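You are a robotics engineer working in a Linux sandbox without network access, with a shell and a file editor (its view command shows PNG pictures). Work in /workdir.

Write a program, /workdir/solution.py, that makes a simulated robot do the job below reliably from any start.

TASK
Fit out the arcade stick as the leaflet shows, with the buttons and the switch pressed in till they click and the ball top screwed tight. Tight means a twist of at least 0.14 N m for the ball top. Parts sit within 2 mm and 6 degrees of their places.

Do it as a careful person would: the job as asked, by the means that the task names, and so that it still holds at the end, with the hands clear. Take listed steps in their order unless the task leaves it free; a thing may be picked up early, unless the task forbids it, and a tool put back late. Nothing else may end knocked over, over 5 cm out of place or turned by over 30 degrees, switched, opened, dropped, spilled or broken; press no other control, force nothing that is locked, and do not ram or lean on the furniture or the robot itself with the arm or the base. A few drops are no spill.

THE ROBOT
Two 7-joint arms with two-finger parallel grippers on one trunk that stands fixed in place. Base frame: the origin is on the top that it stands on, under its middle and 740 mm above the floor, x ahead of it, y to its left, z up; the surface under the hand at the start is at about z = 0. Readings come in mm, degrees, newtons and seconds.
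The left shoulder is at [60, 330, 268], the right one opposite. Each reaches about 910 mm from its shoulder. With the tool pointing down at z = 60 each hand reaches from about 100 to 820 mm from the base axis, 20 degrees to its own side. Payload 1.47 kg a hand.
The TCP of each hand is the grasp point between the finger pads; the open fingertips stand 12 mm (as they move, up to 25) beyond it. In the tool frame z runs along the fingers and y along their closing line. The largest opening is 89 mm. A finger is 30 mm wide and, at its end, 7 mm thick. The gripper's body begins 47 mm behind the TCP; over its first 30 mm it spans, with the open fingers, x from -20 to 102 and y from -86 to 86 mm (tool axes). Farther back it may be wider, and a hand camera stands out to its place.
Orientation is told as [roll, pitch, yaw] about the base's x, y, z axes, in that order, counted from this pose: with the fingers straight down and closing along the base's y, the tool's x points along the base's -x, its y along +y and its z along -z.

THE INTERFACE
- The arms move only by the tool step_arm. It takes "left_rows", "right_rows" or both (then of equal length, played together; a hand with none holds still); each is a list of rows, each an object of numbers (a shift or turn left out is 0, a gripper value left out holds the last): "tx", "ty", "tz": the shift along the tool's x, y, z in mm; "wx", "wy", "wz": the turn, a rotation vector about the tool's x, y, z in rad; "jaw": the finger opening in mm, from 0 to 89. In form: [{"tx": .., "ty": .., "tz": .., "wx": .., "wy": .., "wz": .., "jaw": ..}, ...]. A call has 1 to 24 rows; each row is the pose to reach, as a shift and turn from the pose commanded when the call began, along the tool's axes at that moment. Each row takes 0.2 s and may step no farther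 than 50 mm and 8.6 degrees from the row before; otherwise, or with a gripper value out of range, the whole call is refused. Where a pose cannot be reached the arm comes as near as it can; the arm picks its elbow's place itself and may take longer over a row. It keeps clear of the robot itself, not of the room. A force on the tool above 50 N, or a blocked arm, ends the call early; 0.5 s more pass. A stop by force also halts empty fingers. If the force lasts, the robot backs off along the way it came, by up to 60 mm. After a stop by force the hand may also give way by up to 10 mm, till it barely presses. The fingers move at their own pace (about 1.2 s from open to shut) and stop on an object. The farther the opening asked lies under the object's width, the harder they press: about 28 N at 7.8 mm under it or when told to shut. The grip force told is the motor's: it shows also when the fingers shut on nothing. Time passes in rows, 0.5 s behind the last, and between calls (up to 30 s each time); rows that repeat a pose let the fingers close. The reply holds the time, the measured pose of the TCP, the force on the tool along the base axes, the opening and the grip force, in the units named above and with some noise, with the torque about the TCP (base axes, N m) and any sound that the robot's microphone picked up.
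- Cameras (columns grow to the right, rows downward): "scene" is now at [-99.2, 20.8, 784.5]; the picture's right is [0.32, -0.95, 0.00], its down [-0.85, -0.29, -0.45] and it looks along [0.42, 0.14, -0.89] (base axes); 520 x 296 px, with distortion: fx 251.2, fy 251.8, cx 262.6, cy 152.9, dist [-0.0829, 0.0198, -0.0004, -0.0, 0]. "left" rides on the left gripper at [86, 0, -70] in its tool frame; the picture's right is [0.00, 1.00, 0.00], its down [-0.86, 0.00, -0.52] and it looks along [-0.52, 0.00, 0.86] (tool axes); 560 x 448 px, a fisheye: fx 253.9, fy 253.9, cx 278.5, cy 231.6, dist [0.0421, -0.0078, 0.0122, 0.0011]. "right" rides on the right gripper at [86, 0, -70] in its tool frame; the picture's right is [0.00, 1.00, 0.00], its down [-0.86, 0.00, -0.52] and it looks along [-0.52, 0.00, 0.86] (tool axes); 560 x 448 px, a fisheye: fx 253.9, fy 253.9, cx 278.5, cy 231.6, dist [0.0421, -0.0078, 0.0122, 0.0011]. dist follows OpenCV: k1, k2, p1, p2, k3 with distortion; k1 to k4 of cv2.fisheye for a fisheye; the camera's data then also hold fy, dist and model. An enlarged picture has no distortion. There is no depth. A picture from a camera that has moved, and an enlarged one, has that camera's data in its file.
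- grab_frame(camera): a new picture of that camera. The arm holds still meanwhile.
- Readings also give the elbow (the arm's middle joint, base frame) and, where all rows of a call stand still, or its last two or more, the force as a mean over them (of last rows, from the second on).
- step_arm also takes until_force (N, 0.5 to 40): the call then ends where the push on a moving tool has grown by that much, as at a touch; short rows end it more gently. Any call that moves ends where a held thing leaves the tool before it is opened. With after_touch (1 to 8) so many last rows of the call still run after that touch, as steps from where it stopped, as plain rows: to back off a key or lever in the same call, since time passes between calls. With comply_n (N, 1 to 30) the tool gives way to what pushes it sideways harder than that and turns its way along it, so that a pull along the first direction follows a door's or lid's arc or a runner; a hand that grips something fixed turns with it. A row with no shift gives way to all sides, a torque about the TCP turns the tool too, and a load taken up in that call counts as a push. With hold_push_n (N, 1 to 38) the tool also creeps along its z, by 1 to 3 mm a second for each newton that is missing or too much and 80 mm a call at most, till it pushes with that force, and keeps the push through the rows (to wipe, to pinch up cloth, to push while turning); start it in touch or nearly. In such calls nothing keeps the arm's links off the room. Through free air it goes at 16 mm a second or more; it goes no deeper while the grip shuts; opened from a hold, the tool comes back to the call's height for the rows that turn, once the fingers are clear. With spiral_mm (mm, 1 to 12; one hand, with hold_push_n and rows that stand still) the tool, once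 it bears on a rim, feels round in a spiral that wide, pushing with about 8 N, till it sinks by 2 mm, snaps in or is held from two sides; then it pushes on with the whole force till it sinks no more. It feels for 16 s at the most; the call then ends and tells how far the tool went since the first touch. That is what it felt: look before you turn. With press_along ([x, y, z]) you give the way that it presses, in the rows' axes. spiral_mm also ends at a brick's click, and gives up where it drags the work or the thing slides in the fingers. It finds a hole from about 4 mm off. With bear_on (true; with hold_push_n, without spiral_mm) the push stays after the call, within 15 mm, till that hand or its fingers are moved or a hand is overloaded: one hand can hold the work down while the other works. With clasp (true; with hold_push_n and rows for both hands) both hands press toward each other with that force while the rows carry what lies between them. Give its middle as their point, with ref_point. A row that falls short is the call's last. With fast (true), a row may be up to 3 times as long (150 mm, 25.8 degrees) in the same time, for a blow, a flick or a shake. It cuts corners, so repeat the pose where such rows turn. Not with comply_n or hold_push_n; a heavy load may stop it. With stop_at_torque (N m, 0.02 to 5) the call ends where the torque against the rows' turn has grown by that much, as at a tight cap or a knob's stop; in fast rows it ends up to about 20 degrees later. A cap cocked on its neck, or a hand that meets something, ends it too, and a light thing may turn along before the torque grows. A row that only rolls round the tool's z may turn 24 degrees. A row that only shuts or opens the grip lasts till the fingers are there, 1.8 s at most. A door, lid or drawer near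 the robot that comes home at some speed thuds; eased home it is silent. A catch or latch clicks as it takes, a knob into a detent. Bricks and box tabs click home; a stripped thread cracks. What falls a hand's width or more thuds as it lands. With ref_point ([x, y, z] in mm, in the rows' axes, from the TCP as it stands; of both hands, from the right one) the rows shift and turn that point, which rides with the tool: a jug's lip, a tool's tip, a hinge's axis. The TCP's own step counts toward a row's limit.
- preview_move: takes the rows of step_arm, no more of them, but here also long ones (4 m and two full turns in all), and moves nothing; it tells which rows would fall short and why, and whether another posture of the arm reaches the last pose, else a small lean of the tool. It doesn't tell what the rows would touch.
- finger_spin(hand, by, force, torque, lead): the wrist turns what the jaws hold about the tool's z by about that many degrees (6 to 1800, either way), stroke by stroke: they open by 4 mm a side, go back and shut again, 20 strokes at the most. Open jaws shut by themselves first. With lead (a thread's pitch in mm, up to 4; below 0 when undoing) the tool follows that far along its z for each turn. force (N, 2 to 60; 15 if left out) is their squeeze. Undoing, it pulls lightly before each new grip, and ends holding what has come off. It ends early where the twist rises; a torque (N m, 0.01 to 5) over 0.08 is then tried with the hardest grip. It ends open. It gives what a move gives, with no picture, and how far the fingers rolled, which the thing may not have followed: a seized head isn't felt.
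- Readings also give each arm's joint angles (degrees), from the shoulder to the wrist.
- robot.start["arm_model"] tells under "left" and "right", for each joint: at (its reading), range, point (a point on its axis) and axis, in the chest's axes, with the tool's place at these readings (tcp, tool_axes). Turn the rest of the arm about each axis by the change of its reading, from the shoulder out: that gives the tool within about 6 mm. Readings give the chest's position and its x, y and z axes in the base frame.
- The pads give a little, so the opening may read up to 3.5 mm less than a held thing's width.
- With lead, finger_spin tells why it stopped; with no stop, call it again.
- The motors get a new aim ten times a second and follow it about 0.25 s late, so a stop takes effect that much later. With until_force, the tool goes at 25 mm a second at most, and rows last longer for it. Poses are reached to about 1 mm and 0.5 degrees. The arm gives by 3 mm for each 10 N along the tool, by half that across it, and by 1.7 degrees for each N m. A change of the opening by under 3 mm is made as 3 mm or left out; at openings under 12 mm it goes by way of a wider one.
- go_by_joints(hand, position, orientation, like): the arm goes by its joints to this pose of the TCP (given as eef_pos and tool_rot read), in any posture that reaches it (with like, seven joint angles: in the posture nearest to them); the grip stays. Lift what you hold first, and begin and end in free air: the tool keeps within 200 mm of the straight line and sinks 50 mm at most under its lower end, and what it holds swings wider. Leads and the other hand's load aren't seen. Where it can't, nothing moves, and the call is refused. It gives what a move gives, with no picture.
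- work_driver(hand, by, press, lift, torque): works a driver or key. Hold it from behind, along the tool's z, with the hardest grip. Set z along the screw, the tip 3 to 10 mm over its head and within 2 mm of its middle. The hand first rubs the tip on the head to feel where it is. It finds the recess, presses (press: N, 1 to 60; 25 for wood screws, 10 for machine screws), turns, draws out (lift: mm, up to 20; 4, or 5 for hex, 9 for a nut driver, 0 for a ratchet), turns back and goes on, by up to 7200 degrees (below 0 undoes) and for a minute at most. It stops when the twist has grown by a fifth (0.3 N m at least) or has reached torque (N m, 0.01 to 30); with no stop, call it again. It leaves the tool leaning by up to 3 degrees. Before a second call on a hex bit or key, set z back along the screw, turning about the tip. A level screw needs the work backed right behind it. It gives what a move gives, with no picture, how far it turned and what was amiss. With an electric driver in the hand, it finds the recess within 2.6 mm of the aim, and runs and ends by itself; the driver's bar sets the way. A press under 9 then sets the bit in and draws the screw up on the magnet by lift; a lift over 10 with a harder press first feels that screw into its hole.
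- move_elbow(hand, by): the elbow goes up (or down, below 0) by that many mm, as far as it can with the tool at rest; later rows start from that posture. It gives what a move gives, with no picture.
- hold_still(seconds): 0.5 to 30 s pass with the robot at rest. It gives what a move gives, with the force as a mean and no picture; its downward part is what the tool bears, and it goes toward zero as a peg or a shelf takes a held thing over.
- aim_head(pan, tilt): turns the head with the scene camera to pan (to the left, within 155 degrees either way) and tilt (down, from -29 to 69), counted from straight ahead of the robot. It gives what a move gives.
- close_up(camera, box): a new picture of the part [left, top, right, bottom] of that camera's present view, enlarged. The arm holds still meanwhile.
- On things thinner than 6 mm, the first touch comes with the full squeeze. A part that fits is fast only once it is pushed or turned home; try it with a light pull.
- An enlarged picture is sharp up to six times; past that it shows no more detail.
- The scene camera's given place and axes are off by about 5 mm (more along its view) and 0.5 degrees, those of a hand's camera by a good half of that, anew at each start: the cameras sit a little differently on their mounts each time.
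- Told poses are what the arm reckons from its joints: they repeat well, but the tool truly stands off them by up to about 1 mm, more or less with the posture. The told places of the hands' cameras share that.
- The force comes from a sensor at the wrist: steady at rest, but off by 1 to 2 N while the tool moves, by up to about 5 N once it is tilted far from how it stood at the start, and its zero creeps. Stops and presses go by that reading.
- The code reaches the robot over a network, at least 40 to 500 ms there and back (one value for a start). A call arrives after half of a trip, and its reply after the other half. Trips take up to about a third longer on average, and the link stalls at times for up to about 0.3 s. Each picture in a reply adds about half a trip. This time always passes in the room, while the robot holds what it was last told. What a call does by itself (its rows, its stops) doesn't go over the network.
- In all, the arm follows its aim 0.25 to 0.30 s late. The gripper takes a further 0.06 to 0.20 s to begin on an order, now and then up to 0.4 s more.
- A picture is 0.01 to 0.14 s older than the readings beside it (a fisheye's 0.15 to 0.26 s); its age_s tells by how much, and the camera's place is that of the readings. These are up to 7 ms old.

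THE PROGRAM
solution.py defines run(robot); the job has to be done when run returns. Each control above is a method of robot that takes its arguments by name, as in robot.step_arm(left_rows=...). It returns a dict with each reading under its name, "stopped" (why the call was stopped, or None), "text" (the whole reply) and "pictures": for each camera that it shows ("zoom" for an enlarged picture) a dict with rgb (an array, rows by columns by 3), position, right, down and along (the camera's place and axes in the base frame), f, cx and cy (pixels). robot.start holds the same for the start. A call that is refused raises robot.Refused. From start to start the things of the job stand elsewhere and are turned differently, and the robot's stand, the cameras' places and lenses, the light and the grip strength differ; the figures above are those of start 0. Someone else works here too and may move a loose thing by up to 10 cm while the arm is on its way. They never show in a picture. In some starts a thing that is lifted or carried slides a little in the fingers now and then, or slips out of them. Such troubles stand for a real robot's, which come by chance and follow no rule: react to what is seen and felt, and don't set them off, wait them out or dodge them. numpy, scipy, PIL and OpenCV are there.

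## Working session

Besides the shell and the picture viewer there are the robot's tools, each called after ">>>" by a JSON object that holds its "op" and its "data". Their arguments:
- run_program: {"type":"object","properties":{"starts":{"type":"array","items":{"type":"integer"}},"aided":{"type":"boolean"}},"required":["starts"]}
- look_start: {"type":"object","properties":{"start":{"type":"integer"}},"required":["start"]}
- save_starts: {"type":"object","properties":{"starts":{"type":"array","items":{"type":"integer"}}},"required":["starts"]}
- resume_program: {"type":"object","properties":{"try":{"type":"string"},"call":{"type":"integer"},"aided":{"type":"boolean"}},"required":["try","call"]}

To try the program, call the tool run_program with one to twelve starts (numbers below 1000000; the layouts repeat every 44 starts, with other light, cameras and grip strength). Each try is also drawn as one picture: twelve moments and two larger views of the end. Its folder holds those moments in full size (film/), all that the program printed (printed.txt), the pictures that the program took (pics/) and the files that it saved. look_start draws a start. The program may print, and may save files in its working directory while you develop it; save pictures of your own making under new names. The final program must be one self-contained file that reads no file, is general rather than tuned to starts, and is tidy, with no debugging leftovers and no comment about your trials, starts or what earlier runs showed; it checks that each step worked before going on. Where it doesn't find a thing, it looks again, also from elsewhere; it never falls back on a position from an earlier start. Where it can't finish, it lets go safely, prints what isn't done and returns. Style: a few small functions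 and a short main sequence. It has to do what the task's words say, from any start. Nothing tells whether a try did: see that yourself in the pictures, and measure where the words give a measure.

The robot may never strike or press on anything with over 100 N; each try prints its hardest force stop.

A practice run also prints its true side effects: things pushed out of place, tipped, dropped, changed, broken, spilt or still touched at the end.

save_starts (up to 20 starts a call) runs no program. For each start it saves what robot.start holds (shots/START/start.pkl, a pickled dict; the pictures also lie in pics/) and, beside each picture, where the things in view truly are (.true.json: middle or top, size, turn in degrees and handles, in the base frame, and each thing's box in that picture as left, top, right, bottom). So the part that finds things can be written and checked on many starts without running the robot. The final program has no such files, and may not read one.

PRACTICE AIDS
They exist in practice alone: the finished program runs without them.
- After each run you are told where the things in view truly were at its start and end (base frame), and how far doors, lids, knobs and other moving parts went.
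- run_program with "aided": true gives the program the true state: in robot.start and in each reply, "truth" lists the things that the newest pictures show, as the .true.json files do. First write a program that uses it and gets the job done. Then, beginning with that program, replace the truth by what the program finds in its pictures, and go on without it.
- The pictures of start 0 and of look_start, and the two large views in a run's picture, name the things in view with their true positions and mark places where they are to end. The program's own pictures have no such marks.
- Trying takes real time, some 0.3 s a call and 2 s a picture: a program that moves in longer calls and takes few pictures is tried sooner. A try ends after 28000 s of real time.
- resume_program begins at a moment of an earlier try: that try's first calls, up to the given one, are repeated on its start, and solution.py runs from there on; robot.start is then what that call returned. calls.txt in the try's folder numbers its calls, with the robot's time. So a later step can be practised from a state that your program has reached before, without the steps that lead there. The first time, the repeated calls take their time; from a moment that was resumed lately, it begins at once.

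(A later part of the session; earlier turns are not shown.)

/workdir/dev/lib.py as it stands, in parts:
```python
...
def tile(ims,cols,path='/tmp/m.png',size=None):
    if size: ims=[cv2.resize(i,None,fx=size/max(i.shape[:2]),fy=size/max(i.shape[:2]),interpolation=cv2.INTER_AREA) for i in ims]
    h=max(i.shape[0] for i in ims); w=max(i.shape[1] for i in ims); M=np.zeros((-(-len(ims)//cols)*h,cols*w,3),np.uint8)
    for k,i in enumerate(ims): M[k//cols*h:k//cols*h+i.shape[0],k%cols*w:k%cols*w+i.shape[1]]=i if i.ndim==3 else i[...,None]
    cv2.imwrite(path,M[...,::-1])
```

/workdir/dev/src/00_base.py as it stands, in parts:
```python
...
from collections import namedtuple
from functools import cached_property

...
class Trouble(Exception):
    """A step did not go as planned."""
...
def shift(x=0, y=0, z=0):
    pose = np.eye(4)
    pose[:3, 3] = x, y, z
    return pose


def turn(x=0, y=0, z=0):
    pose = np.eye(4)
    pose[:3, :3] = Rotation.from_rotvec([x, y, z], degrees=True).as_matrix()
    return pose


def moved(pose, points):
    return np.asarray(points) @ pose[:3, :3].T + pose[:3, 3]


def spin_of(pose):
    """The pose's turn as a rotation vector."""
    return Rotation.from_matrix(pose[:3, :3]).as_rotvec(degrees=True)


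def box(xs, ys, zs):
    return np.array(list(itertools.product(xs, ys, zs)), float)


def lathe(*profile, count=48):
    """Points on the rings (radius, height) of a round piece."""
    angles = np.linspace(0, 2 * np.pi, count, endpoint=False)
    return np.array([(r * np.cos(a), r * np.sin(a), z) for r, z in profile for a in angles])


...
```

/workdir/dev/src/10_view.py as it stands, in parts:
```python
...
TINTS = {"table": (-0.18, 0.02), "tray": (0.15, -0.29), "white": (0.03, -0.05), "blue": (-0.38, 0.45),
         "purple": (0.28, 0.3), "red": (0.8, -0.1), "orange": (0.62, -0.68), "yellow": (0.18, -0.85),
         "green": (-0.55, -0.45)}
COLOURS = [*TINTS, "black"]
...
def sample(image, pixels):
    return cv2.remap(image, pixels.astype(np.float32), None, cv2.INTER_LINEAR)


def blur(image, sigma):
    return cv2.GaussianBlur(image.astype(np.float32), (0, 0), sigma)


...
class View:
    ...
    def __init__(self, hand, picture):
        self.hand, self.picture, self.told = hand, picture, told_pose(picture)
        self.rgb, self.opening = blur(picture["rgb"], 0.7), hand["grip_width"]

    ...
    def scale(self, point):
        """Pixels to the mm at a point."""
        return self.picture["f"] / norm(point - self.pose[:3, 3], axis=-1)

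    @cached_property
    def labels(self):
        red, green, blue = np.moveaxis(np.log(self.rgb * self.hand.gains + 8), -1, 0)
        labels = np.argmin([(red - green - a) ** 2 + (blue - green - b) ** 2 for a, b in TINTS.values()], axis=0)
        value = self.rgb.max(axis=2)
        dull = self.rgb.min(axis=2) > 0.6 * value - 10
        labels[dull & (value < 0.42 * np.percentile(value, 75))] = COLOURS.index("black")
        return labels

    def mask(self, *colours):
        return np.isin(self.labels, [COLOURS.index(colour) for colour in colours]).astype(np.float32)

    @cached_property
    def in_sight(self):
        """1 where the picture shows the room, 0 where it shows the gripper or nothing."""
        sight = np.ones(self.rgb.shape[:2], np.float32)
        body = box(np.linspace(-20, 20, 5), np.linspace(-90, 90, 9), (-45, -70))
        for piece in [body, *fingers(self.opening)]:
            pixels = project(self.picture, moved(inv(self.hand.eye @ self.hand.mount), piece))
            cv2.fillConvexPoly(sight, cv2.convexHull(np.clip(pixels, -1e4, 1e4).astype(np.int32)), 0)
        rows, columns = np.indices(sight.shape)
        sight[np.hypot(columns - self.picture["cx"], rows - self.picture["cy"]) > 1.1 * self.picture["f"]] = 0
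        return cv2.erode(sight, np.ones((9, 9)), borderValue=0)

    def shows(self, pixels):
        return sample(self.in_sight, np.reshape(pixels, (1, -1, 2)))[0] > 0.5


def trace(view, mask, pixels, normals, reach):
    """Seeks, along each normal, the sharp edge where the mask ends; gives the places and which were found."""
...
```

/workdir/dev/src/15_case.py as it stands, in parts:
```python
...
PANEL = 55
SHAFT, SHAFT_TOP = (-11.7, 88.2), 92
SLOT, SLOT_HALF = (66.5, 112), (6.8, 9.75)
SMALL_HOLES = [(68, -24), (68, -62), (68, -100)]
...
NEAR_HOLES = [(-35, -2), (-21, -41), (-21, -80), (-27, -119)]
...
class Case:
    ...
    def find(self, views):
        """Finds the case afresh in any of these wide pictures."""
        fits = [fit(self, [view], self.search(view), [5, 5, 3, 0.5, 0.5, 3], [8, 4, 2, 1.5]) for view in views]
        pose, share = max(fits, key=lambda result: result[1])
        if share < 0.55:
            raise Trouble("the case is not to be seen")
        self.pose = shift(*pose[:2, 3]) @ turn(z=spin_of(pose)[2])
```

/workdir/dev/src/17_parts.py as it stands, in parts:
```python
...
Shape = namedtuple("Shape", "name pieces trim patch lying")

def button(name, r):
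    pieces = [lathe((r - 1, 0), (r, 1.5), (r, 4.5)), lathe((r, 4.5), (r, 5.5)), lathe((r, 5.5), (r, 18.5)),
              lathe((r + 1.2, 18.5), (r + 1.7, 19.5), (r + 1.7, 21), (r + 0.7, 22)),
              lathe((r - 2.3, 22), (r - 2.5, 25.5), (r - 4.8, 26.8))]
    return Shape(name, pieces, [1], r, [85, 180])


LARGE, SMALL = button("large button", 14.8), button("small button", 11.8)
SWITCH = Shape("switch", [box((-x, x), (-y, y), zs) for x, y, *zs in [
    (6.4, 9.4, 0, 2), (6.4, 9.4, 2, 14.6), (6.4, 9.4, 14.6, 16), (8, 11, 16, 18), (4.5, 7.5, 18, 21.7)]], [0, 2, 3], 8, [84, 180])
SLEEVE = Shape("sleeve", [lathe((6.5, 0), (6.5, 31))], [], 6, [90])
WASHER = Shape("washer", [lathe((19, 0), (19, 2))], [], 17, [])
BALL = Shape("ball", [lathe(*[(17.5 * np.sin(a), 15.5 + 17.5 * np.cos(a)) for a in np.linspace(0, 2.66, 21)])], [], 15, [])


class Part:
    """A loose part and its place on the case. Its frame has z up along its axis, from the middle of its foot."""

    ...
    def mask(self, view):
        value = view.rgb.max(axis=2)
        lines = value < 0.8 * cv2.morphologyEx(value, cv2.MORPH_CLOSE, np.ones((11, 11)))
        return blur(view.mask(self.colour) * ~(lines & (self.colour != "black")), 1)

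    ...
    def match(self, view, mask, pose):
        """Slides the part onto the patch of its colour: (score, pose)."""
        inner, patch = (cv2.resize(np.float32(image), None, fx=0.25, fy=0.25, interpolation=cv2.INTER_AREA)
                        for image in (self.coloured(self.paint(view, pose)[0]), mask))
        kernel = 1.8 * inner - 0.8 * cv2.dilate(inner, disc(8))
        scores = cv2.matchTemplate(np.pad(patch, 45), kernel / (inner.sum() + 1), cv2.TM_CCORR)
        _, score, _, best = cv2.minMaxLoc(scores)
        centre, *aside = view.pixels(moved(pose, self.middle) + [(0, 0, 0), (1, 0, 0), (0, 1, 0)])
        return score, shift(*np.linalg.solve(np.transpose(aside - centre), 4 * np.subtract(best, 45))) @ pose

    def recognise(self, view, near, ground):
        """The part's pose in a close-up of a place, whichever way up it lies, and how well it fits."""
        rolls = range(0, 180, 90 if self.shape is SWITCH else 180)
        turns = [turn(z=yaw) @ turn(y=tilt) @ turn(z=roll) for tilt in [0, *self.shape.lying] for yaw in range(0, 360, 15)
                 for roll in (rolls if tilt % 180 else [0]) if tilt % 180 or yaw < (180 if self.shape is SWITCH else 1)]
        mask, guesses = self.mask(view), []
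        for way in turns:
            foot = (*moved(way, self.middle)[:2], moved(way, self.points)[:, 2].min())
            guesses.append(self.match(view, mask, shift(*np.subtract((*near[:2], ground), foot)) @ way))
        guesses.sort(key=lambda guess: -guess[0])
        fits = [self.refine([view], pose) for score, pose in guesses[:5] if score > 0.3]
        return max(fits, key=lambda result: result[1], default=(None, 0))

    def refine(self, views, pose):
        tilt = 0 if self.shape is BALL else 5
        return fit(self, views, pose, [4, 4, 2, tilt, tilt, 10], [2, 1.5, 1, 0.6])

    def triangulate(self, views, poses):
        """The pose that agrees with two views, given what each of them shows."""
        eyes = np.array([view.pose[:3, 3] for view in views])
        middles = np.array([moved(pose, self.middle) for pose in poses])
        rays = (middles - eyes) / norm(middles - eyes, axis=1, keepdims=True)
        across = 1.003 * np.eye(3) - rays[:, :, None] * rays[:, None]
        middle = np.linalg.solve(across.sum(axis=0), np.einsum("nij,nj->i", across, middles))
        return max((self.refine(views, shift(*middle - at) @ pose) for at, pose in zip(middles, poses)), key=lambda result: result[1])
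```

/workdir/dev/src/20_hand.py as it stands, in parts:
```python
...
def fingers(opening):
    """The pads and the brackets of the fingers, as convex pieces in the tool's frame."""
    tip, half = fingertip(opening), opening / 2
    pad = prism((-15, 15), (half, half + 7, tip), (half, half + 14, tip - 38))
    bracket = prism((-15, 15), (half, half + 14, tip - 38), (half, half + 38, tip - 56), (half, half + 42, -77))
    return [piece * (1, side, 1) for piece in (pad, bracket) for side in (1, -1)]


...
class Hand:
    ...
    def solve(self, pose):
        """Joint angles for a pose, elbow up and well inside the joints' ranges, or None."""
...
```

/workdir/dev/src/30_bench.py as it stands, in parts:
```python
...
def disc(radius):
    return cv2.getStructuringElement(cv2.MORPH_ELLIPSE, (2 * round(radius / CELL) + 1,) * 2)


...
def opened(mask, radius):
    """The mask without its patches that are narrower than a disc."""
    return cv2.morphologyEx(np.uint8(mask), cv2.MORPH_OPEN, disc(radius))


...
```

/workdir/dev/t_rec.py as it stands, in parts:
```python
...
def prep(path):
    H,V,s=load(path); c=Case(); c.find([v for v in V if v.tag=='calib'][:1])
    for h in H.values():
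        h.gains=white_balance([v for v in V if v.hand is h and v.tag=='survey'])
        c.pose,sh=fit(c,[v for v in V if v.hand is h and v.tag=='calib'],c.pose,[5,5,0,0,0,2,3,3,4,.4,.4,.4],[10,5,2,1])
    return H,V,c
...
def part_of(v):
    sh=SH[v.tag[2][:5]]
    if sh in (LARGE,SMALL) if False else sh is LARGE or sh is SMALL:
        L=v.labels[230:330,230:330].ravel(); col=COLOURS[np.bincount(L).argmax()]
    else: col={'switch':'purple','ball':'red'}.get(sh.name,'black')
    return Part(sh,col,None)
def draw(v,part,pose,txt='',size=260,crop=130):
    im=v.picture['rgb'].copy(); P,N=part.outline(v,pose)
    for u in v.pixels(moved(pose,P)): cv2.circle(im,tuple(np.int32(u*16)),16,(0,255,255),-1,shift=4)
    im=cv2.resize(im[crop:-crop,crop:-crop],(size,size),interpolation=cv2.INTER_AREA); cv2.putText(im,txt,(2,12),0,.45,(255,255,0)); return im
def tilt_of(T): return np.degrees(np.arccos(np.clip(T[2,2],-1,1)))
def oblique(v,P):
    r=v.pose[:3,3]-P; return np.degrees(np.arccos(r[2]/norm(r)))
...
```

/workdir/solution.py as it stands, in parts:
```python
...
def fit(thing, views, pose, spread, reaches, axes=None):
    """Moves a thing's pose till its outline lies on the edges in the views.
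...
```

View /tmp/m.png

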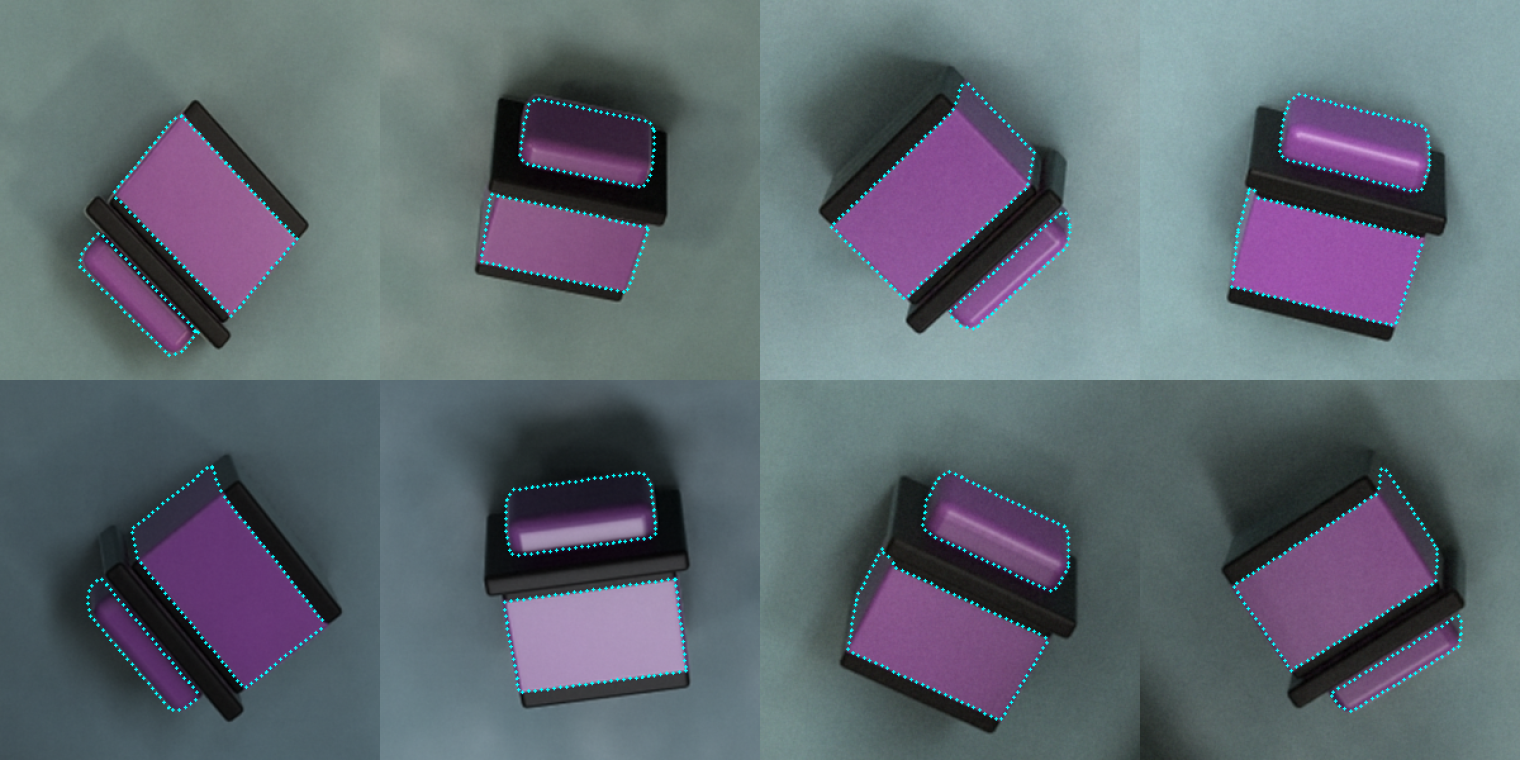

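```bash
cd /workdir; python - <<'E'
s=open('dev/src/17_parts.py').read()
a=s.index('def button'); b=s.index('SLEEVE =')
s=s[:a]+'''def button(name, r):
    pieces = [lathe((r - 1.8, 0), (r, 1.8), (r, 6.7)), lathe((r, 6.7), (r, 7.8)), lathe((r, 7.8), (r, 19)),
              lathe((r + 1.8, 19), (r + 1.8, 21.2), (r + 1.2, 22)),
              lathe((r - 2.5, 22), (r - 2.5, 25.5), (r - 3.1, 26), (r / 3, 27))]
    return Shape(name, pieces, [1], r, [85, 180])


def slab(*sections):
    """The corners of the oblongs (half depth, half width, height) of a square piece."""
    return np.vstack([box((-x, x), (-y, y), [z]) for x, y, z in sections])


LARGE, SMALL = button("large button", 14.7), button("small button", 11.7)
SWITCH = Shape("switch", [slab((6.3, 9.3, 0), (6.3, 9.3, 2.4)), slab((6.3, 9.3, 2.4), (6.3, 9.3, 13.8)),
                          slab((6.3, 9.3, 13.8), (6.3, 9.3, 15.4)), slab((8, 11, 15.4), (8, 11, 17.8)),
                          slab((4, 7.7, 17.8), (4, 7.7, 20.9), (3.3, 7.1, 22))], [0, 2, 3], 8, [84, 180])
'''+s[b:]
open('dev/src/17_parts.py','w').write(s)
E
(python dev/t_dims.py sl; python dev/t_dims.py wa;  python dev/t_dims.py ba) > /tmp/o1 & python dev/t_rec.py; wait; cat /tmp/o1
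```

```text
4 green large  0 J 0.63 t0.6 [ 0.1 -1.4  0.1] | 0.73 t7 -4.4 | 0.74 t7 -4.6
4 yellow large 0 J 0.78 t0.3 [0.6 0.6 0.1] | 0.87 t8 -1.3 | 0.81 t1 0.6
4 red large bu 0 J 0.83 t0.6 [-0.2  0.2 -0.2] | 0.90 t7 -1.5 | 0.78 t0 -0.5
4 purple switc 84 J 0.78 t96.6 [-3.4 -5.8 -0.9] | 1.00 t97 1.7
4 14 13.945815563201904
16 red large bu 0 J 0.81 t159.8 [ 1.5 -1.5  9.6] | 0.79 t161 -1.1
16 yellow large 0 J 0.70 t1.8 [-0.3 -0.9 -0.2] | 0.83 t0 0.8 | 0.65 t0 0.5
16 red large bu 0 J 0.77 t0.9 [-1.3 -0.1 -0.2] | 0.77 t8 -2.1 | 0.91 t0 -0.7
16 orange small 0 J 0.55 t7.4 [0.6 0.9 0.5] | 0.79 t8 -2.0 | 0.61 t2 -0.9
16 white small  4 J 0.74 t3.5 [-0.4 -0.6  0.6] | 0.96 t4 1.1 | 0.59 t5 0.2
16 red ball 127 J 0.97 t0.0 [1.1 0.5 0.2] | 1.00 t0 0.1 | 0.99 t0 -1.0
16 14 14.331188678741455
17 red large bu 0 J 0.80 t8.0 [-1.3 -2.4 -3.4] | 0.80 t8 0.2
17 green large  0 J 0.97 t8.7 [ 0.8  0.3 -1.5] | 0.97 t0 1.1
17 yellow large 0 J 0.41 t9.5 [-1.  -0.2  2.6] | 0.84 t174 10.7 | 0.90 t8 -3.7
17 red large bu 0 J 0.61 t6.8 [-0.  -1.8  0.4] | 0.73 t1 -0.6 | 0.55 t179 11.7
17 white small  0 J 0.71 t1.8 [-0.6 -1.  -0.8] | 0.88 t0 1.0 | 0.83 t8 0.9
17 purple switc 84 J 0.84 t83.6 [0.8 0.8 0.1] | 0.93 t84 1.2 | 0.76 t83 0.9
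17 13 13.351872444152832
10 black sleeve 0 J 0.78 t1.0 [ 0.6  1.1 -1.7] | 0.79 t3 2.6 | 0.90 t2 -2.8
10 red large bu 0 J 0.41 t169.1 [-0.9  1.1  6.2] | 0.80 t0 -6.9 | 0.53 t178 5.8
10 yellow large 0 J 0.67 t9.1 [-0.  -0.6  0.1] | 0.86 t8 -1.2 | 0.88 t8 -1.5
10 yellow large 0 J 0.77 t2.4 [ 0.1 -1.   0. ] | 0.93 t9 -0.9 | 0.88 t8 -1.2
10 orange small 0 J 0.62 t1.9 [ 0.2 -0.7  0.2] | 0.84 t8 -2.7 | 0.62 t1 -1.1
10 purple switc 84 J 0.81 t83.8 [ 0.9  1.7 -0.4] | 0.89 t83 3.3 | 0.91 t81 -4.8
10 14 16.83517837524414
4 the black sleeve 0 0.42 0.0 [ 0.08 -1.41 -3.36]
16 the black sleeve 90 0.83 91.4 [-0.75 -0.24  0.3 ]
17 the black sleeve 0 0.55 0.0 [-0.36  0.94 -1.08]
10 the black sleeve 0 0.37 0.0 [ 0.43  0.38 -2.33]
[ 6.29 30.92] 0.6660246216069273
[ 6.21 30.89] 0.7379634031567475
[ 6.2  30.87] 0.7512449373472475
[ 6.19 30.86] 0.7447589899887403
[np.float64(0.0), np.float64(90.0), np.float64(0.0), np.float64(0.0)]
4 the black washer 0 0.92 0.0 [ 0.39  0.03 -0.01]
16 the black washer 0 0.96 0.0 [ 0.68  0.18 -0.  ]
10 the black washer 0 0.93 0.0 [ 0.67 -0.01  0.61]
[18.92  2.02] 0.9427479571710341
[18.91  1.93] 0.9573410069965753
[18.92  1.87] 0.9583331751585438
[18.92  1.82] 0.9583126036484245
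[np.float64(0.0), np.float64(0.0), np.float64(0.0)]
4 the red ball 0 0.87 0.0 [-0.21 -1.72 -0.24]
16 the red ball 127 0.94 0.0 [1.12 0.62 0.1 ]
17 the red ball 0 0.93 0.0 [-0.68 -1.48 -0.52]
[17.46] 0.9806443405527462
[17.44] 0.9754801179376843
[17.43] 0.9384057935997862
[17.43] 0.9230191875055791
[np.float64(0.0), np.float64(0.0), np.float64(0.0)]
```

```bash
cd /workdir; python - <<'E'
s=open('dev/src/17_parts.py').read()
s=s.replace("pieces = [lathe((r - 1.8, 0), (r, 1.8), (r, 6.7)), lathe((r, 6.7), (r, 7.8)), lathe((r, 7.8), (r, 19)),","pieces = [lathe((r - 1.8, 0), (r, 1.8), (r, 7.8)), lathe((r, 7.8), (r, 19)),")
s=s.replace("pieces, [1], r,","pieces, [0], r,").replace("lathe((6.5, 0), (6.5, 31))","lathe((6.25, 0), (6.25, 31))").replace("lathe((19, 0), (19, 2))","lathe((18.95, 0), (18.95, 2))")
s=s.replace('''        fits = [self.refine([view], pose) for score, pose in guesses[:5] if score > 0.3]
        return max(fits, key=lambda result: result[1], default=(None, 0))''','''        fits = [self.refine([view], pose) for score, pose in guesses[:4] + upright if score > 0.3]
        return max(fits, key=self.merit, default=(None, 0))''')
s=s.replace('''        guesses.sort(key=lambda guess: -guess[0])
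''','''        upright = guesses[:1]
        guesses = sorted(guesses[1:], key=lambda guess: -guess[0])
''')
s=s.replace("for at, pose in zip(middles, poses)), key=lambda result: result[1])","for at, pose in zip(middles, poses)), key=self.merit)")
s=s.replace('''    def refine(self''','''    def merit(self, result):
        """A fit's share, less something for an unlikely way to rest."""
        pose, share = result
        return share - 0.1 * min(abs(tilt_of(pose) - tilt) / 10 + (tilt == 180) * 2 for tilt in [0, *self.shape.lying])

    def refine(self''')
open('dev/src/17_parts.py','w').write(s)
s=open('dev/src/00_base.py').read()
s=s.replace('''def box(''','''def tilt_of(pose):
    """How far the pose's z leans from straight up."""
    return np.degrees(np.arccos(np.clip(pose[2, 2], -1, 1)))


def box(''')
open('dev/src/00_base.py','w').write(s)
E
python dev/t_rec.py
```

```text
4 black washer 0 J 0.83 t0.3 [0.4 0.1 0.1] | 0.76 t5 0.7 | 0.96 t0 0.1
4 green large  0 J 0.85 t1.1 [ 0.2 -1.4  0.2] | 0.84 t1 -1.4 | 0.81 t1 -0.9
4 purple switc 84 J 0.78 t96.6 [-3.4 -5.8 -0.9] | 1.00 t97 1.7
4 14 11.992250680923462
16 green large  0 J 0.99 t3.0 [-0.7 -0.6 -0.4] | 0.98 t0 0.0 | 0.98 t2 -0.4
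16 orange small 0 J 0.81 t1.1 [0.9 0.6 0.2] | 0.86 t1 -0.3 | 0.80 t2 -0.7
16 white small  4 J 0.83 t1.8 [-0.5 -0.6  0.4] | 0.96 t3 1.3 | 0.77 t4 0.5
16 red ball 127 J 0.97 t0.0 [1.1 0.5 0.2] | 1.00 t0 0.1 | 0.99 t0 -1.0
16 14 13.355278491973877
17 yellow large 0 J 0.91 t2.6 [-0.3 -0.7  0.1] | 0.95 t1 0.5 | 0.93 t1 0.1
17 red large bu 0 J 0.82 t0.6 [-0.7 -1.3 -0.3] | 0.91 t0 0.2 | 0.73 t2 -0.3
17 white small  0 J 0.80 t3.0 [-0.6 -1.  -0.6] | 0.90 t1 0.9 | 0.86 t1 1.8
17 purple switc 84 J 0.54 t87.3 [ 0.5 -1.6  5.7] | 0.93 t84 -4.5 | 0.65 t97 -7.2
17 13 15.790798425674438
10 black sleeve 0 J 0.76 t1.0 [ 0.6  1.1 -1.7] | 0.76 t3 3.3 | 0.87 t3 2.1
10 red large bu 0 J 0.78 t3.1 [ 0.6 -0.2 -0.2] | 0.93 t0 -0.5 | 0.76 t0 -0.5
10 yellow large 0 J 0.87 t3.7 [ 0.4 -0.4 -0. ] | 0.96 t1 0.6 | 0.95 t1 0.3
10 yellow large 0 J 0.95 t2.9 [ 0.2 -0.8  0.2] | 1.00 t1 0.4 | 0.96 t0 0.1
10 orange small 0 J 0.80 t1.9 [ 0.2 -0.6  0.2] | 0.88 t1 -0.8 | 0.77 t1 -1.1
10 purple switc 84 J 0.81 t83.9 [ 0.9  1.7 -0.4] | 0.89 t83 3.4 | 0.88 t82 -3.4
10 14 15.471076250076294
```

```bash
cd /workdir; cat > /tmp/t1.py <<'E'
exec(open('/workdir/dev/t_rec.py').read().split("if __name__")[0])
ims=[]
for n in (4,17):
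  H,V,c=prep(f'runs/017_start{n}/views.pkl')
  for v in V:
    if v.tag[0]=='part' and 'rocker' in v.tag[2]:
        p=part_of(v); J,sh=p.recognise(v,v.tag[3],2); ims.append(draw(v,p,J,f'{sh:.2f} {tilt_of(J):.0f} ob{oblique(v,v.tag[3]):.0f}'))
        m=np.dstack([p.mask(v),v.mask('black'),v.mask('white')])*255; ims.append(cv2.resize(m[130:-130,130:-130].astype(np.uint8),(260,260)))
tile(ims,4)
E
python /tmp/t1.py
```

```text
(no output)
```

View /tmp/m.png

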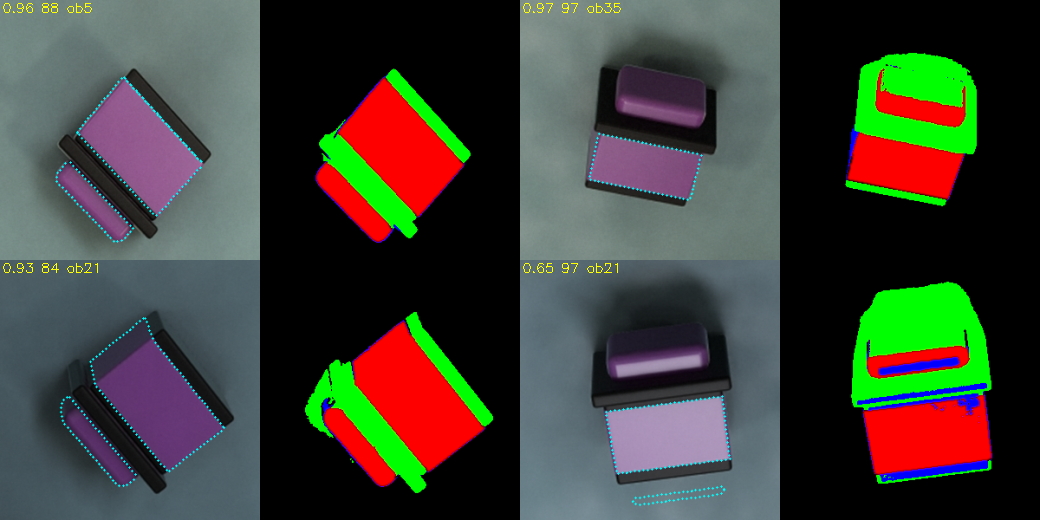

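```bash
cd /workdir; python - <<'E'
s=open('dev/src/10_view.py').read()
s=s.replace('''    def labels(self):
        red, green, blue = np.moveaxis(np.log(self.rgb * self.hand.gains + 8), -1, 0)
        labels = np.argmin([(red - green - a) ** 2 + (blue - green - b) ** 2 for a, b in TINTS.values()], axis=0)
        value = self.rgb.max(axis=2)
        dull = self.rgb.min(axis=2) > 0.6 * value - 10
        labels[dull & (value < 0.42 * np.percentile(value, 75))] = COLOURS.index("black")
        return labels

    def mask(self, *colours):
        return np.isin(self.labels, [COLOURS.index(colour) for colour in colours]).astype(np.float32)
''','''    def tints(self):
        """Each pixel's number in COLOURS, however dark it is."""
        red, green, blue = np.moveaxis(np.log(self.rgb * self.hand.gains + 8), -1, 0)
        return np.argmin([(red - green - a) ** 2 + (blue - green - b) ** 2 for a, b in TINTS.values()], axis=0)

    @cached_property
    def labels(self):
        """The same, with black for what is dark and dull."""
        value = self.rgb.max(axis=2)
        dull = self.rgb.min(axis=2) > 0.6 * value - 10
        return np.where(dull & (value < 0.42 * np.percentile(value, 75)), COLOURS.index("black"), self.tints)
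''')
open('dev/src/10_view.py','w').write(s)
s=open('dev/src/17_parts.py').read()
s=s.replace('''        value = view.rgb.max(axis=2)
        lines = value < 0.8 * cv2.morphologyEx(value, cv2.MORPH_CLOSE, np.ones((11, 11)))
        return blur(view.mask(self.colour) * ~(lines & (self.colour != "black")), 1)''','''        mask = (view.labels if self.colour in ("black", "white") else view.tints) == COLOURS.index(self.colour)
        if self.shape.trim:
            value = view.rgb.max(axis=2)
            mask &= value > 0.8 * cv2.morphologyEx(value, cv2.MORPH_CLOSE, np.ones((11, 11)))
        return blur(mask, 1)''')
s=s.replace("kernel = 1.8 * inner - 0.8 * cv2.dilate(inner, disc(8))","kernel = 1.6 * inner - 0.6 * cv2.dilate(inner, disc(30 if self.shape is SWITCH else 8))")
a=s.index("        fits = [self.refine([view], pose)"); b=s.index("    def merit")
s=s[:a]+'''        fits = [(self.refine([view], pose), score) for score, pose in guesses[:4] + upright if score > 0.3]
        return max(fits, key=lambda entry: self.merit(entry[0]) + entry[1] / 2, default=[(None, 0)])[0]

'''+s[b:]
open('dev/src/17_parts.py','w').write(s)
E
sed -i "s/v.mask('black'),v.mask('white')/v.labels==9,v.labels==2/" /tmp/t1.py; python dev/t_rec.py rocker & python dev/t_rec.py > /tmp/o1; wait; cat /tmp/o1
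```

```text
4 purple switc 84 J 0.83 t81.6 [2.5 2.5 5.5] | 0.85 t82 -0.2
4 1 0.816828727722168
16 purple switc 84 J 0.92 t83.0 [-0.4 -0.1  0.4] | 0.97 t82 -2.3 | 0.97 t82 2.4
16 1 1.5384948253631592
17 purple switc 84 J 0.88 t82.8 [ 0.9  0.8 -0. ] | 0.93 t81 -2.1 | 0.96 t82 2.5
17 1 1.5689802169799805
10 purple switc 84 J 0.82 t83.8 [ 0.9  1.7 -0.3] | 0.91 t82 2.9 | 0.89 t82 -3.5
10 1 1.9597012996673584
4 black washer 0 J 0.83 t0.3 [0.4 0.1 0.1] | 0.76 t5 0.7 | 0.96 t0 0.1
4 purple switc 84 J 0.81 t81.6 [2.4 2.4 5.4] | 0.83 t82 -0.5
4 14 12.920000791549683
16 green large  0 J 0.99 t3.0 [-0.7 -0.6 -0.4] | 0.97 t0 0.1 | 0.98 t2 -0.4
16 orange small 0 J 0.81 t1.1 [0.9 0.6 0.2] | 0.86 t1 -0.3 | 0.80 t2 -0.7
16 white small  4 J 0.83 t1.8 [-0.5 -0.6  0.4] | 0.96 t3 1.3 | 0.77 t4 0.5
16 red ball 127 J 0.97 t0.0 [1.1 0.5 0.2] | 1.00 t0 0.1 | 0.99 t0 -1.0
16 14 12.974778175354004
17 yellow large 0 J 0.91 t2.6 [-0.3 -0.7  0.1] | 0.95 t1 0.5 | 0.93 t1 0.1
17 red large bu 0 J 0.83 t0.6 [-0.7 -1.3 -0.3] | 0.91 t1 0.2 | 0.74 t2 -0.3
17 white small  0 J 0.80 t3.0 [-0.6 -1.  -0.6] | 0.90 t1 0.9 | 0.86 t1 1.8
17 13 12.448718309402466
10 black sleeve 0 J 0.76 t1.0 [ 0.6  1.1 -1.7] | 0.76 t3 3.3 | 0.87 t3 2.1
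10 red large bu 0 J 0.78 t3.1 [ 0.6 -0.2 -0.2] | 0.93 t0 -0.5 | 0.77 t1 -0.5
10 yellow large 0 J 0.87 t3.7 [ 0.4 -0.4 -0. ] | 0.96 t1 0.6 | 0.95 t1 0.3
10 yellow large 0 J 0.95 t2.9 [ 0.2 -0.8  0.2] | 1.00 t1 0.4 | 0.96 t0 0.1
10 orange small 0 J 0.80 t1.9 [ 0.2 -0.6  0.2] | 0.88 t1 -0.8 | 0.77 t1 -1.1
10 purple switc 84 J 0.82 t83.8 [ 0.9  1.7 -0.3] | 0.90 t83 2.6 | 0.88 t82 -3.4
10 14 16.659972190856934
```

```bash
cd /workdir; cat > /tmp/t1.py <<'E'
exec(open('/workdir/dev/t_rec.py').read().split("if __name__")[0])
class One(Case):
    def __init__(s,edge,mid): s.edge=edge; s.middle=np.array([*mid,PANEL])
    def outline(self, view, pose):
        points, outward = np.hsplit(self.edge, 2)
        pixels = view.pixels(moved(pose, points))
        normals = view.pixels(moved(pose, points + outward)) - pixels
        along = view.pixels(moved(pose, points + np.cross(outward, (0, 0, 1)))) - pixels
        along /= norm(along, axis=1, keepdims=True)
        normals -= along * (normals * along).sum(axis=1, keepdims=True)
        seen = view.shows(pixels)
        return points[seen], (normals / norm(normals, axis=1, keepdims=True))[seen]
    @staticmethod
    def mask(view):
        value = view.rgb.mean(axis=2); return (value<.45*np.percentile(value,80)).astype(np.float32)
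for n in (4,16,17,10):
  H,V,c=prep(f'runs/017_start{n}/views.pkl'); out=[]
  for h in H.values():
    C=[v for v in V if v.tag=='calib' and v.hand is h]; base,_=fit(c,C,c.pose,[3,3,0,0,0,1],[2,1])
    for k in (SLOT,SHAFT,SMALL_HOLES[0],NEAR_HOLES[3]):
        J,sh=fit(One(c.openings[k],k),C,base,[2,2,0,0,0,0],[2,1.5,1]); out.append((inv(base)@J)[:2,3])
  print(n,*out)
  for tag,k in (('slot',SLOT),('shaft',SHAFT)):
    vs=[v for v in V if v.tag==tag]; o=One(c.openings[k],k); J,sh=fit(o,vs,c.pose,[2,2,2,0,0,0],[2,1.5,1]); R=[]
    for v in vs:
        J1,_=fit(o,[v],J,[2,2,0,0,0,0],[1,1]); P,N=o.outline(v,J1); u=v.pixels(moved(J1,P)); e,g=trace(v,o.mask(v),u,N,5); r=((e-u)*N).sum(1)/v.scale(moved(J1,o.middle))
        d=np.abs(P[:,0]-k[0])>6.7; R.append((np.median(r[g&d]),np.median(r[g&~d])))
    print('  ',tag,vs[0].hand.name,(inv(c.pose)@J)[:3,3],round(sh,2),np.mean(R,0))
E
python /tmp/t1.py
```

```text
4 [-0.17  0.17] [-0.14  0.01] [0.16 0.05] [-0.19  0.05] [-0.39  0.25] [-0.16 -0.03] [ 0.14 -0.  ] [-0.13 -0.09]
   slot left [ 0.26 -0.55  0.75] 0.83 [0.23 0.29]
   shaft left [ 0.32 -0.44  0.61] 0.62 [0.15 0.16]
16 [-0.36  0.07] [-0.33 -0.18] [-0.04 -0.09] [-0.19 -0.12] [-0.28  0.31] [-0.25 -0.03] [ 0.12 -0.04] [-0.08 -0.09]
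   slot left [-0.75 -0.02  0.27] 0.78 [0.24 0.29]
   shaft left [-0.68 -0.2   0.13] 0.85 [0.18 0.17]
17 [-0.5  -0.15] [-0.35 -0.26] [ 0.04 -0.19] [-0.11 -0.36] [-0.27  0.4 ] [-0.23 -0.14] [ 0.11 -0.04] [-0.08 -0.07]
   slot right [-1.02 -2.55  0.19] 0.9 [0.24 0.28]
   shaft left [-0.27 -0.13  0.26] 0.85 [0.17 0.15]
10 [-0.33 -0.06] [-0.19 -0.29] [ 0.09 -0.17] [-0.09 -0.17] [-0.23  0.42] [-0.24 -0.08] [ 0.07 -0.05] [-0.08 -0.03]
   slot left [-0.26 -0.04  0.62] 1.0 [0.2  0.24]
   shaft left [-0.12 -0.27  0.21] 0.85 [0.13 0.15]
```

```bash
cd /workdir
python - <<'E'
s=open('dev/src/15_case.py').read()
s=s.replace("SHAFT, SHAFT_TOP = (-11.7, 88.2), 92","SHAFT, SHAFT_TOP = (-12, 88), 92").replace("SLOT, SLOT_HALF = (66.5, 112), (6.8, 9.75)","SLOT, SLOT_HALF = (66, 112), (7, 10)")
s=s.replace('''        self.pose = shift(*pose[:2, 3]) @ turn(z=spin_of(pose)[2])
''','''        self.pose = shift(*pose[:2, 3]) @ turn(z=spin_of(pose)[2])

    def follow(self, view):
        """Measures the case anew from near by; tells how far it stands from where it stood."""
        before = self.pose
        self.pose, share = fit(self, [view], before, [3, 3, 0, 0, 0, 1], [5, 3, 1.5, 1])
        if share < 0.55:
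            self.find([view])
        return norm((self.pose - before)[:2, 3])
''')
open('dev/src/15_case.py','w').write(s)

s=open('dev/src/00_base.py').read()
s=s.replace("from functools import cached_property","from functools import cached_property, lru_cache")
s=s.replace('''def box(''','''def standing(point, axis):
    """The pose at a point with its z along an axis and its y level."""
    x, y, z = axis
    return shift(*point) @ turn(z=np.degrees(np.arctan2(y, x))) @ turn(y=np.degrees(np.arctan2(np.hypot(x, y), z)))


def box(''')
open('dev/src/00_base.py','w').write(s)

s=open('dev/src/10_view.py').read()
s=s.replace('''self.rgb, self.opening = blur(picture["rgb"], 0.7), hand["grip_width"]''','''self.rgb, self.opening, self.hiding = blur(picture["rgb"], 0.7), hand["grip_width"], []''')
s=s.replace("for piece in [body, *fingers(self.opening)]:","for piece in [body, *fingers(self.opening), *self.hiding]:")
open('dev/src/10_view.py','w').write(s)
E
cat > dev/src/17_parts.py <<'E'


# ---------------------------------------------------------------- the parts

# A shape is a stack of convex pieces, of which the trim is not of the part's colour. patch: its radius seen
# from above; waist: the height at which it is gripped; lying: the tilts at which it rests, besides upright.
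Shape = namedtuple("Shape", "name pieces trim patch waist lying")


def button(name, r):
    pieces = [lathe((r - 1.8, 0), (r, 1.8), (r, 7.8)), lathe((r, 7.8), (r, 19)),
              lathe((r + 1.8, 19), (r + 1.8, 21.2), (r + 1.2, 22)),
              lathe((r - 2.5, 22), (r - 2.5, 25.5), (r - 3.1, 26), (r / 3, 27))]
    return Shape(name, pieces, [0], r, 20.5, [85, 180])


def slab(*sections):
    """The corners of the oblongs (half depth, half width, height) of a square piece."""
    return np.vstack([box((-x, x), (-y, y), [z]) for x, y, z in sections])


LARGE, SMALL = button("large button", 14.7), button("small button", 11.7)
SWITCH = Shape("switch", [slab((6.3, 9.3, 0), (6.3, 9.3, 2.4)), slab((6.3, 9.3, 2.4), (6.3, 9.3, 13.8)),
                          slab((6.3, 9.3, 13.8), (6.3, 9.3, 15.4)), slab((8, 11, 15.4), (8, 11, 17.8)),
                          slab((4, 7.7, 17.8), (4, 7.7, 20.9), (3.3, 7.1, 22))], [0, 2, 3], 8, 16.6, [84, 180])
SLEEVE = Shape("sleeve", [lathe((6.25, 0), (6.25, 31))], [], 6, 24, [90])
WASHER = Shape("washer", [lathe((18.95, 0), (18.95, 2))], [], 17, 1, [])
BALL = Shape("ball", [lathe(*[(17.45 * np.sin(a), 16.6 + 17.45 * np.cos(a)) for a in np.linspace(0, 2.83, 22)])],
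             [], 15, 16.6, range(15, 181, 15))
TABLE_SPREAD, HAND_SPREAD = (4, 4, 2, 5, 5, 10), (2, 1, 2, 1.5, 6, 2)


class Part:
    """A loose part and its place on the case. Its frame has z up along its axis, from the middle of its foot."""

    def __init__(self, shape, colour, place):
        self.shape, self.colour, self.place = shape, colour, place
        self.points = np.vstack(shape.pieces)
        self.middle = np.array([0, 0, shape.waist if shape is BALL else self.points[:, 2].max() / 2])
        self.yaws = range(0, 360, 90 if shape is SWITCH else 15)
        self.last_seen, self.seen_from, self.bad_grips = [], [], []

    def __str__(self):
        return f"the {self.colour} {self.shape.name}"

    def mask(self, view):
        mask = (view.labels if self.colour in ("black", "white") else view.tints) == COLOURS.index(self.colour)
        if self.shape.trim:
            value = view.rgb.max(axis=2)
            mask &= value > 0.8 * cv2.morphologyEx(value, cv2.MORPH_CLOSE, np.ones((11, 11)))
        return blur(mask, 1)

    def paint(self, view, pose):
        """A picture of the pieces' numbers (-1 for none), and their outlines as points and as pixels."""
        image, hulls = np.full(view.rgb.shape[:2], -1, np.int16), {}
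        level = moved(inv(pose), view.pose[:3, 3])[2]
        gaps = [max(piece[:, 2].min() - level, level - piece[:, 2].max()) for piece in self.shape.pieces]
        for number in np.argsort(gaps)[::-1]:
            pixels = np.clip(view.pixels(moved(pose, self.shape.pieces[number])), -1e4, 1e4)
            order = cv2.convexHull(np.float32(pixels), returnPoints=False).ravel()
            cv2.fillConvexPoly(image, np.int32(pixels[order] * 16), int(number), shift=4)
            hulls[number] = self.shape.pieces[number][[*order, order[0]]], pixels[[*order, order[0]]]
        return image, hulls

    def coloured(self, numbers):
        return (numbers >= 0) & ~np.isin(numbers, self.shape.trim)

    def outline(self, view, pose):
        """Points along the border of the part's colour, and their outward directions in the picture."""
        image, hulls = self.paint(view, pose)
        found = []
        for number, (corners, pixels) in hulls.items():
            sides = np.diff(pixels, axis=0)
            lengths = norm(sides, axis=1) + 1e-9
            index = np.interp(np.arange(0, lengths.sum(), 5), np.r_[0, np.cumsum(lengths)], np.arange(len(pixels)))
            side = index.astype(int)
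            points = corners[side] + np.diff(corners, axis=0)[side] * (index - side)[:, None]
            normals = (sides[:, ::-1] * (1, -1) / lengths[:, None])[side]
            pixels = view.pixels(moved(pose, points))
            inner, outer = cv2.remap(image, np.float32([pixels - 1.5 * normals, pixels + 2 * normals]), None, cv2.INTER_NEAREST)
            border = (inner == number) & (self.coloured(inner) != self.coloured(outer)) & view.shows(pixels)
            found.append(np.c_[points, normals * (-1 if number in self.shape.trim else 1)][border])
        return np.hsplit(np.vstack(found), [3])

    def match(self, view, mask, pose):
        """Slides the part, at its height, onto the patch of its colour: (score, pose)."""
        inner, patch = (cv2.resize(np.float32(image), None, fx=0.25, fy=0.25, interpolation=cv2.INTER_AREA)
                        for image in (self.coloured(self.paint(view, pose)[0]), mask))
        kernel = 1.6 * inner - 0.6 * cv2.dilate(inner, disc(30 if self.shape is SWITCH else 8))
        scores = cv2.matchTemplate(np.pad(patch, 45), kernel / (inner.sum() + 1), cv2.TM_CCORR)
        _, score, _, best = cv2.minMaxLoc(scores)
        centre, *aside = view.pixels(moved(pose, self.middle) + [(0, 0, 0), (1, 0, 0), (0, 1, 0)])
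        return score, shift(*np.linalg.solve(np.transpose(aside - centre), 4 * np.subtract(best, 45))) @ pose

    def refine(self, views, pose, spread=TABLE_SPREAD, axes=None):
        spread = np.multiply(spread, [1, 1, 1, *[self.shape is not BALL] * 3])
        return fit(self, views, pose, spread, [2, 1.5, 1, 0.6], axes)

    def merit(self, pose, share):
        """A fit's share, less something for an unlikely way to rest."""
        return share - 0.1 * min(abs(tilt_of(pose) - tilt) / 10 + (tilt == 180) * 2 for tilt in [0, *self.shape.lying])

    def recognise(self, view, near):
        """The part's pose in a close-up of a place, whichever way up it lies, and how well it fits."""
        square = self.shape is SWITCH
        ways = [turn(z=yaw) @ turn(y=tilt) @ turn(z=roll)
                for tilt in [0, *self.shape.lying * 1] [:1 if self.shape is BALL else 3]
                for yaw in range(0, 360 if tilt % 180 else 180 if square else 1, 15)
                for roll in ((0, 90) if square and tilt % 180 else (0,))]
        mask, guesses = self.mask(view), []
        for way in ways:
            foot = (*moved(way, self.middle)[:2], moved(way, self.points)[:, 2].min())
            guesses.append(self.match(view, mask, shift(*near - foot) @ way))
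        guesses = guesses[:1] + sorted(guesses[1:], key=lambda guess: -guess[0])[:4]
        fits = [(*self.refine([view], pose), score) for score, pose in guesses if score > 0.3]
        return max(fits, key=lambda entry: self.merit(*entry[:2]) + entry[2] / 2, default=(None, 0))[:2]

    def confirm(self, first, second, pose):
        """Betters the pose seen in a first view with a second one."""
        again, share = self.refine([second], self.match(second, self.mask(second), pose)[1])
        if share < 0.5:
            raise Trouble("it is not where it was")
        middles = np.array([moved(pose, self.middle), moved(again, self.middle)])
        rays = middles - [first.pose[:3, 3], second.pose[:3, 3]]
        across = np.array([1.003 * np.eye(3) - np.outer(ray, ray) / (ray @ ray) for ray in rays])
        middle = np.linalg.solve(across.sum(axis=0), np.einsum("nij,nj->i", across, middles))
        both, joint_share = self.refine([first, second], shift(*middle - middles[1]) @ again)
        return both if joint_share > 0.7 * share else again

    def squared(self, pose):
        """The pose without a lean that is too slight to be sure of; a round part's with its y level."""
        if tilt_of(pose) < 5:
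            way = turn(z=np.degrees(np.arctan2(pose[1, 0], pose[0, 0])))
        else:
            way = shift(*-pose[:3, 3]) @ pose if self.shape is SWITCH else standing((0, 0, 0), pose[:3, 2])
        return shift(*moved(pose, self.middle)) @ way @ shift(*-self.middle)

    def with_bore(self, view, pose):
        """The ball's pose, turned as the dark bore in a view tells; None if it shows no bore."""
        centre = moved(pose, self.middle)
        toward = standing((0, 0, 0), view.pose[:3, 3] - centre)
        x, y = np.mgrid[-1.5:1.5:0.02, -1.5:1.5:0.02]
        angle = np.hypot(x, y)
        directions = moved(toward, np.dstack([x * np.sinc(angle / np.pi), y * np.sinc(angle / np.pi), np.cos(angle)]))
        pixels = view.pixels(centre + 17.1 * directions).astype(np.float32)
        red, shown = sample(view.rgb[..., 0], pixels), (angle < 1.3) & (sample(view.in_sight, pixels) > 0.5)
        darkness = 1 - red / (cv2.morphologyEx(red, cv2.MORPH_CLOSE, disc(36)) + 1)
        _, numbers, stats, _ = cv2.connectedComponentsWithStats(opened((darkness > 0.3) & shown, 8))
        if len(stats) < 2 or stats[1:, 4].max() < 120:
            return None
        bore = directions[numbers == 1 + stats[1:, 4].argmax()].mean(axis=0)
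        return standing(centre, -bore) @ shift(*-self.middle)
E
python - <<'E'
s=open('/workdir/dev/src/17_parts.py').read()
s=s.replace("for tilt in [0, *self.shape.lying * 1] [:1 if self.shape is BALL else 3]","for tilt in ([0] if self.shape is BALL else [0, *self.shape.lying])")
open('/workdir/dev/src/17_parts.py','w').write(s)
E
cat > /tmp/t1.py <<'E'
exec(open('/workdir/dev/t_rec.py').read().split("if __name__")[0])
for n in (16,4,17,10):
  H,V,c=prep(f'runs/017_start{n}/views.pkl')
  for v in V:
    if v.tag[0]=='part' and 'ball' in v.tag[2]:
        p=part_of(v); P=v.tag[3]*[1,1,0]+[0,0,2]; J,sh=p.recognise(v,P); B=p.with_bore(v,J); Q=Part(LARGE,'red',None).recognise(v,P)
        print(n,round(sh,2),None if B is None else (B[:3,2],tilt_of(B)),'as button',round(Q[1],2))
    elif v.tag[0]=='part' and 'large' in v.tag[2] and part_of(v).colour=='red':
        P=v.tag[3]*[1,1,0]+[0,0,2]; print('   button',round(part_of(v).recognise(v,P)[1],2),'as ball',round(Part(BALL,'red',None).recognise(v,P)[1],2),round(oblique(v,P)))
E
python /tmp/t1.py
```

```text
   button 0.93 as ball 0.73 20
   button 1.0 as ball 1.0 4
   button 0.85 as ball 0.66 20
   button 1.0 as ball 0.81 21
16 1.0 None as button 1.0
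16 1.0 (array([ 0.02, -0.76, -0.64]), np.float64(130.16471983145058)) as button 0.97
16 1.0 (array([ 0.05, -0.75, -0.66]), np.float64(131.37200357615782)) as button 1.0
   button 1.0 as ball 0.81 21
   button 0.94 as ball 0.74 20
   button 0.96 as ball 0.74 20
   button 0.88 as ball 0.75 20
4 0.99 None as button 1.0
4 0.97 None as button 0.91
4 1.0 None as button 1.0
   button 0.88 as ball 0.69 20
   button 1.0 as ball 1.0 4
   button 0.9 as ball 0.62 20
   button 0.73 as ball 0.59 20
17 1.0 None as button 1.0
17 0.99 None as button 0.99
17 1.0 None as button 1.0
   button 0.93 as ball 0.73 21
   button 0.77 as ball 0.53 21
   button 0.99 as ball 0.71 21
   button 0.99 as ball 0.8 20
```

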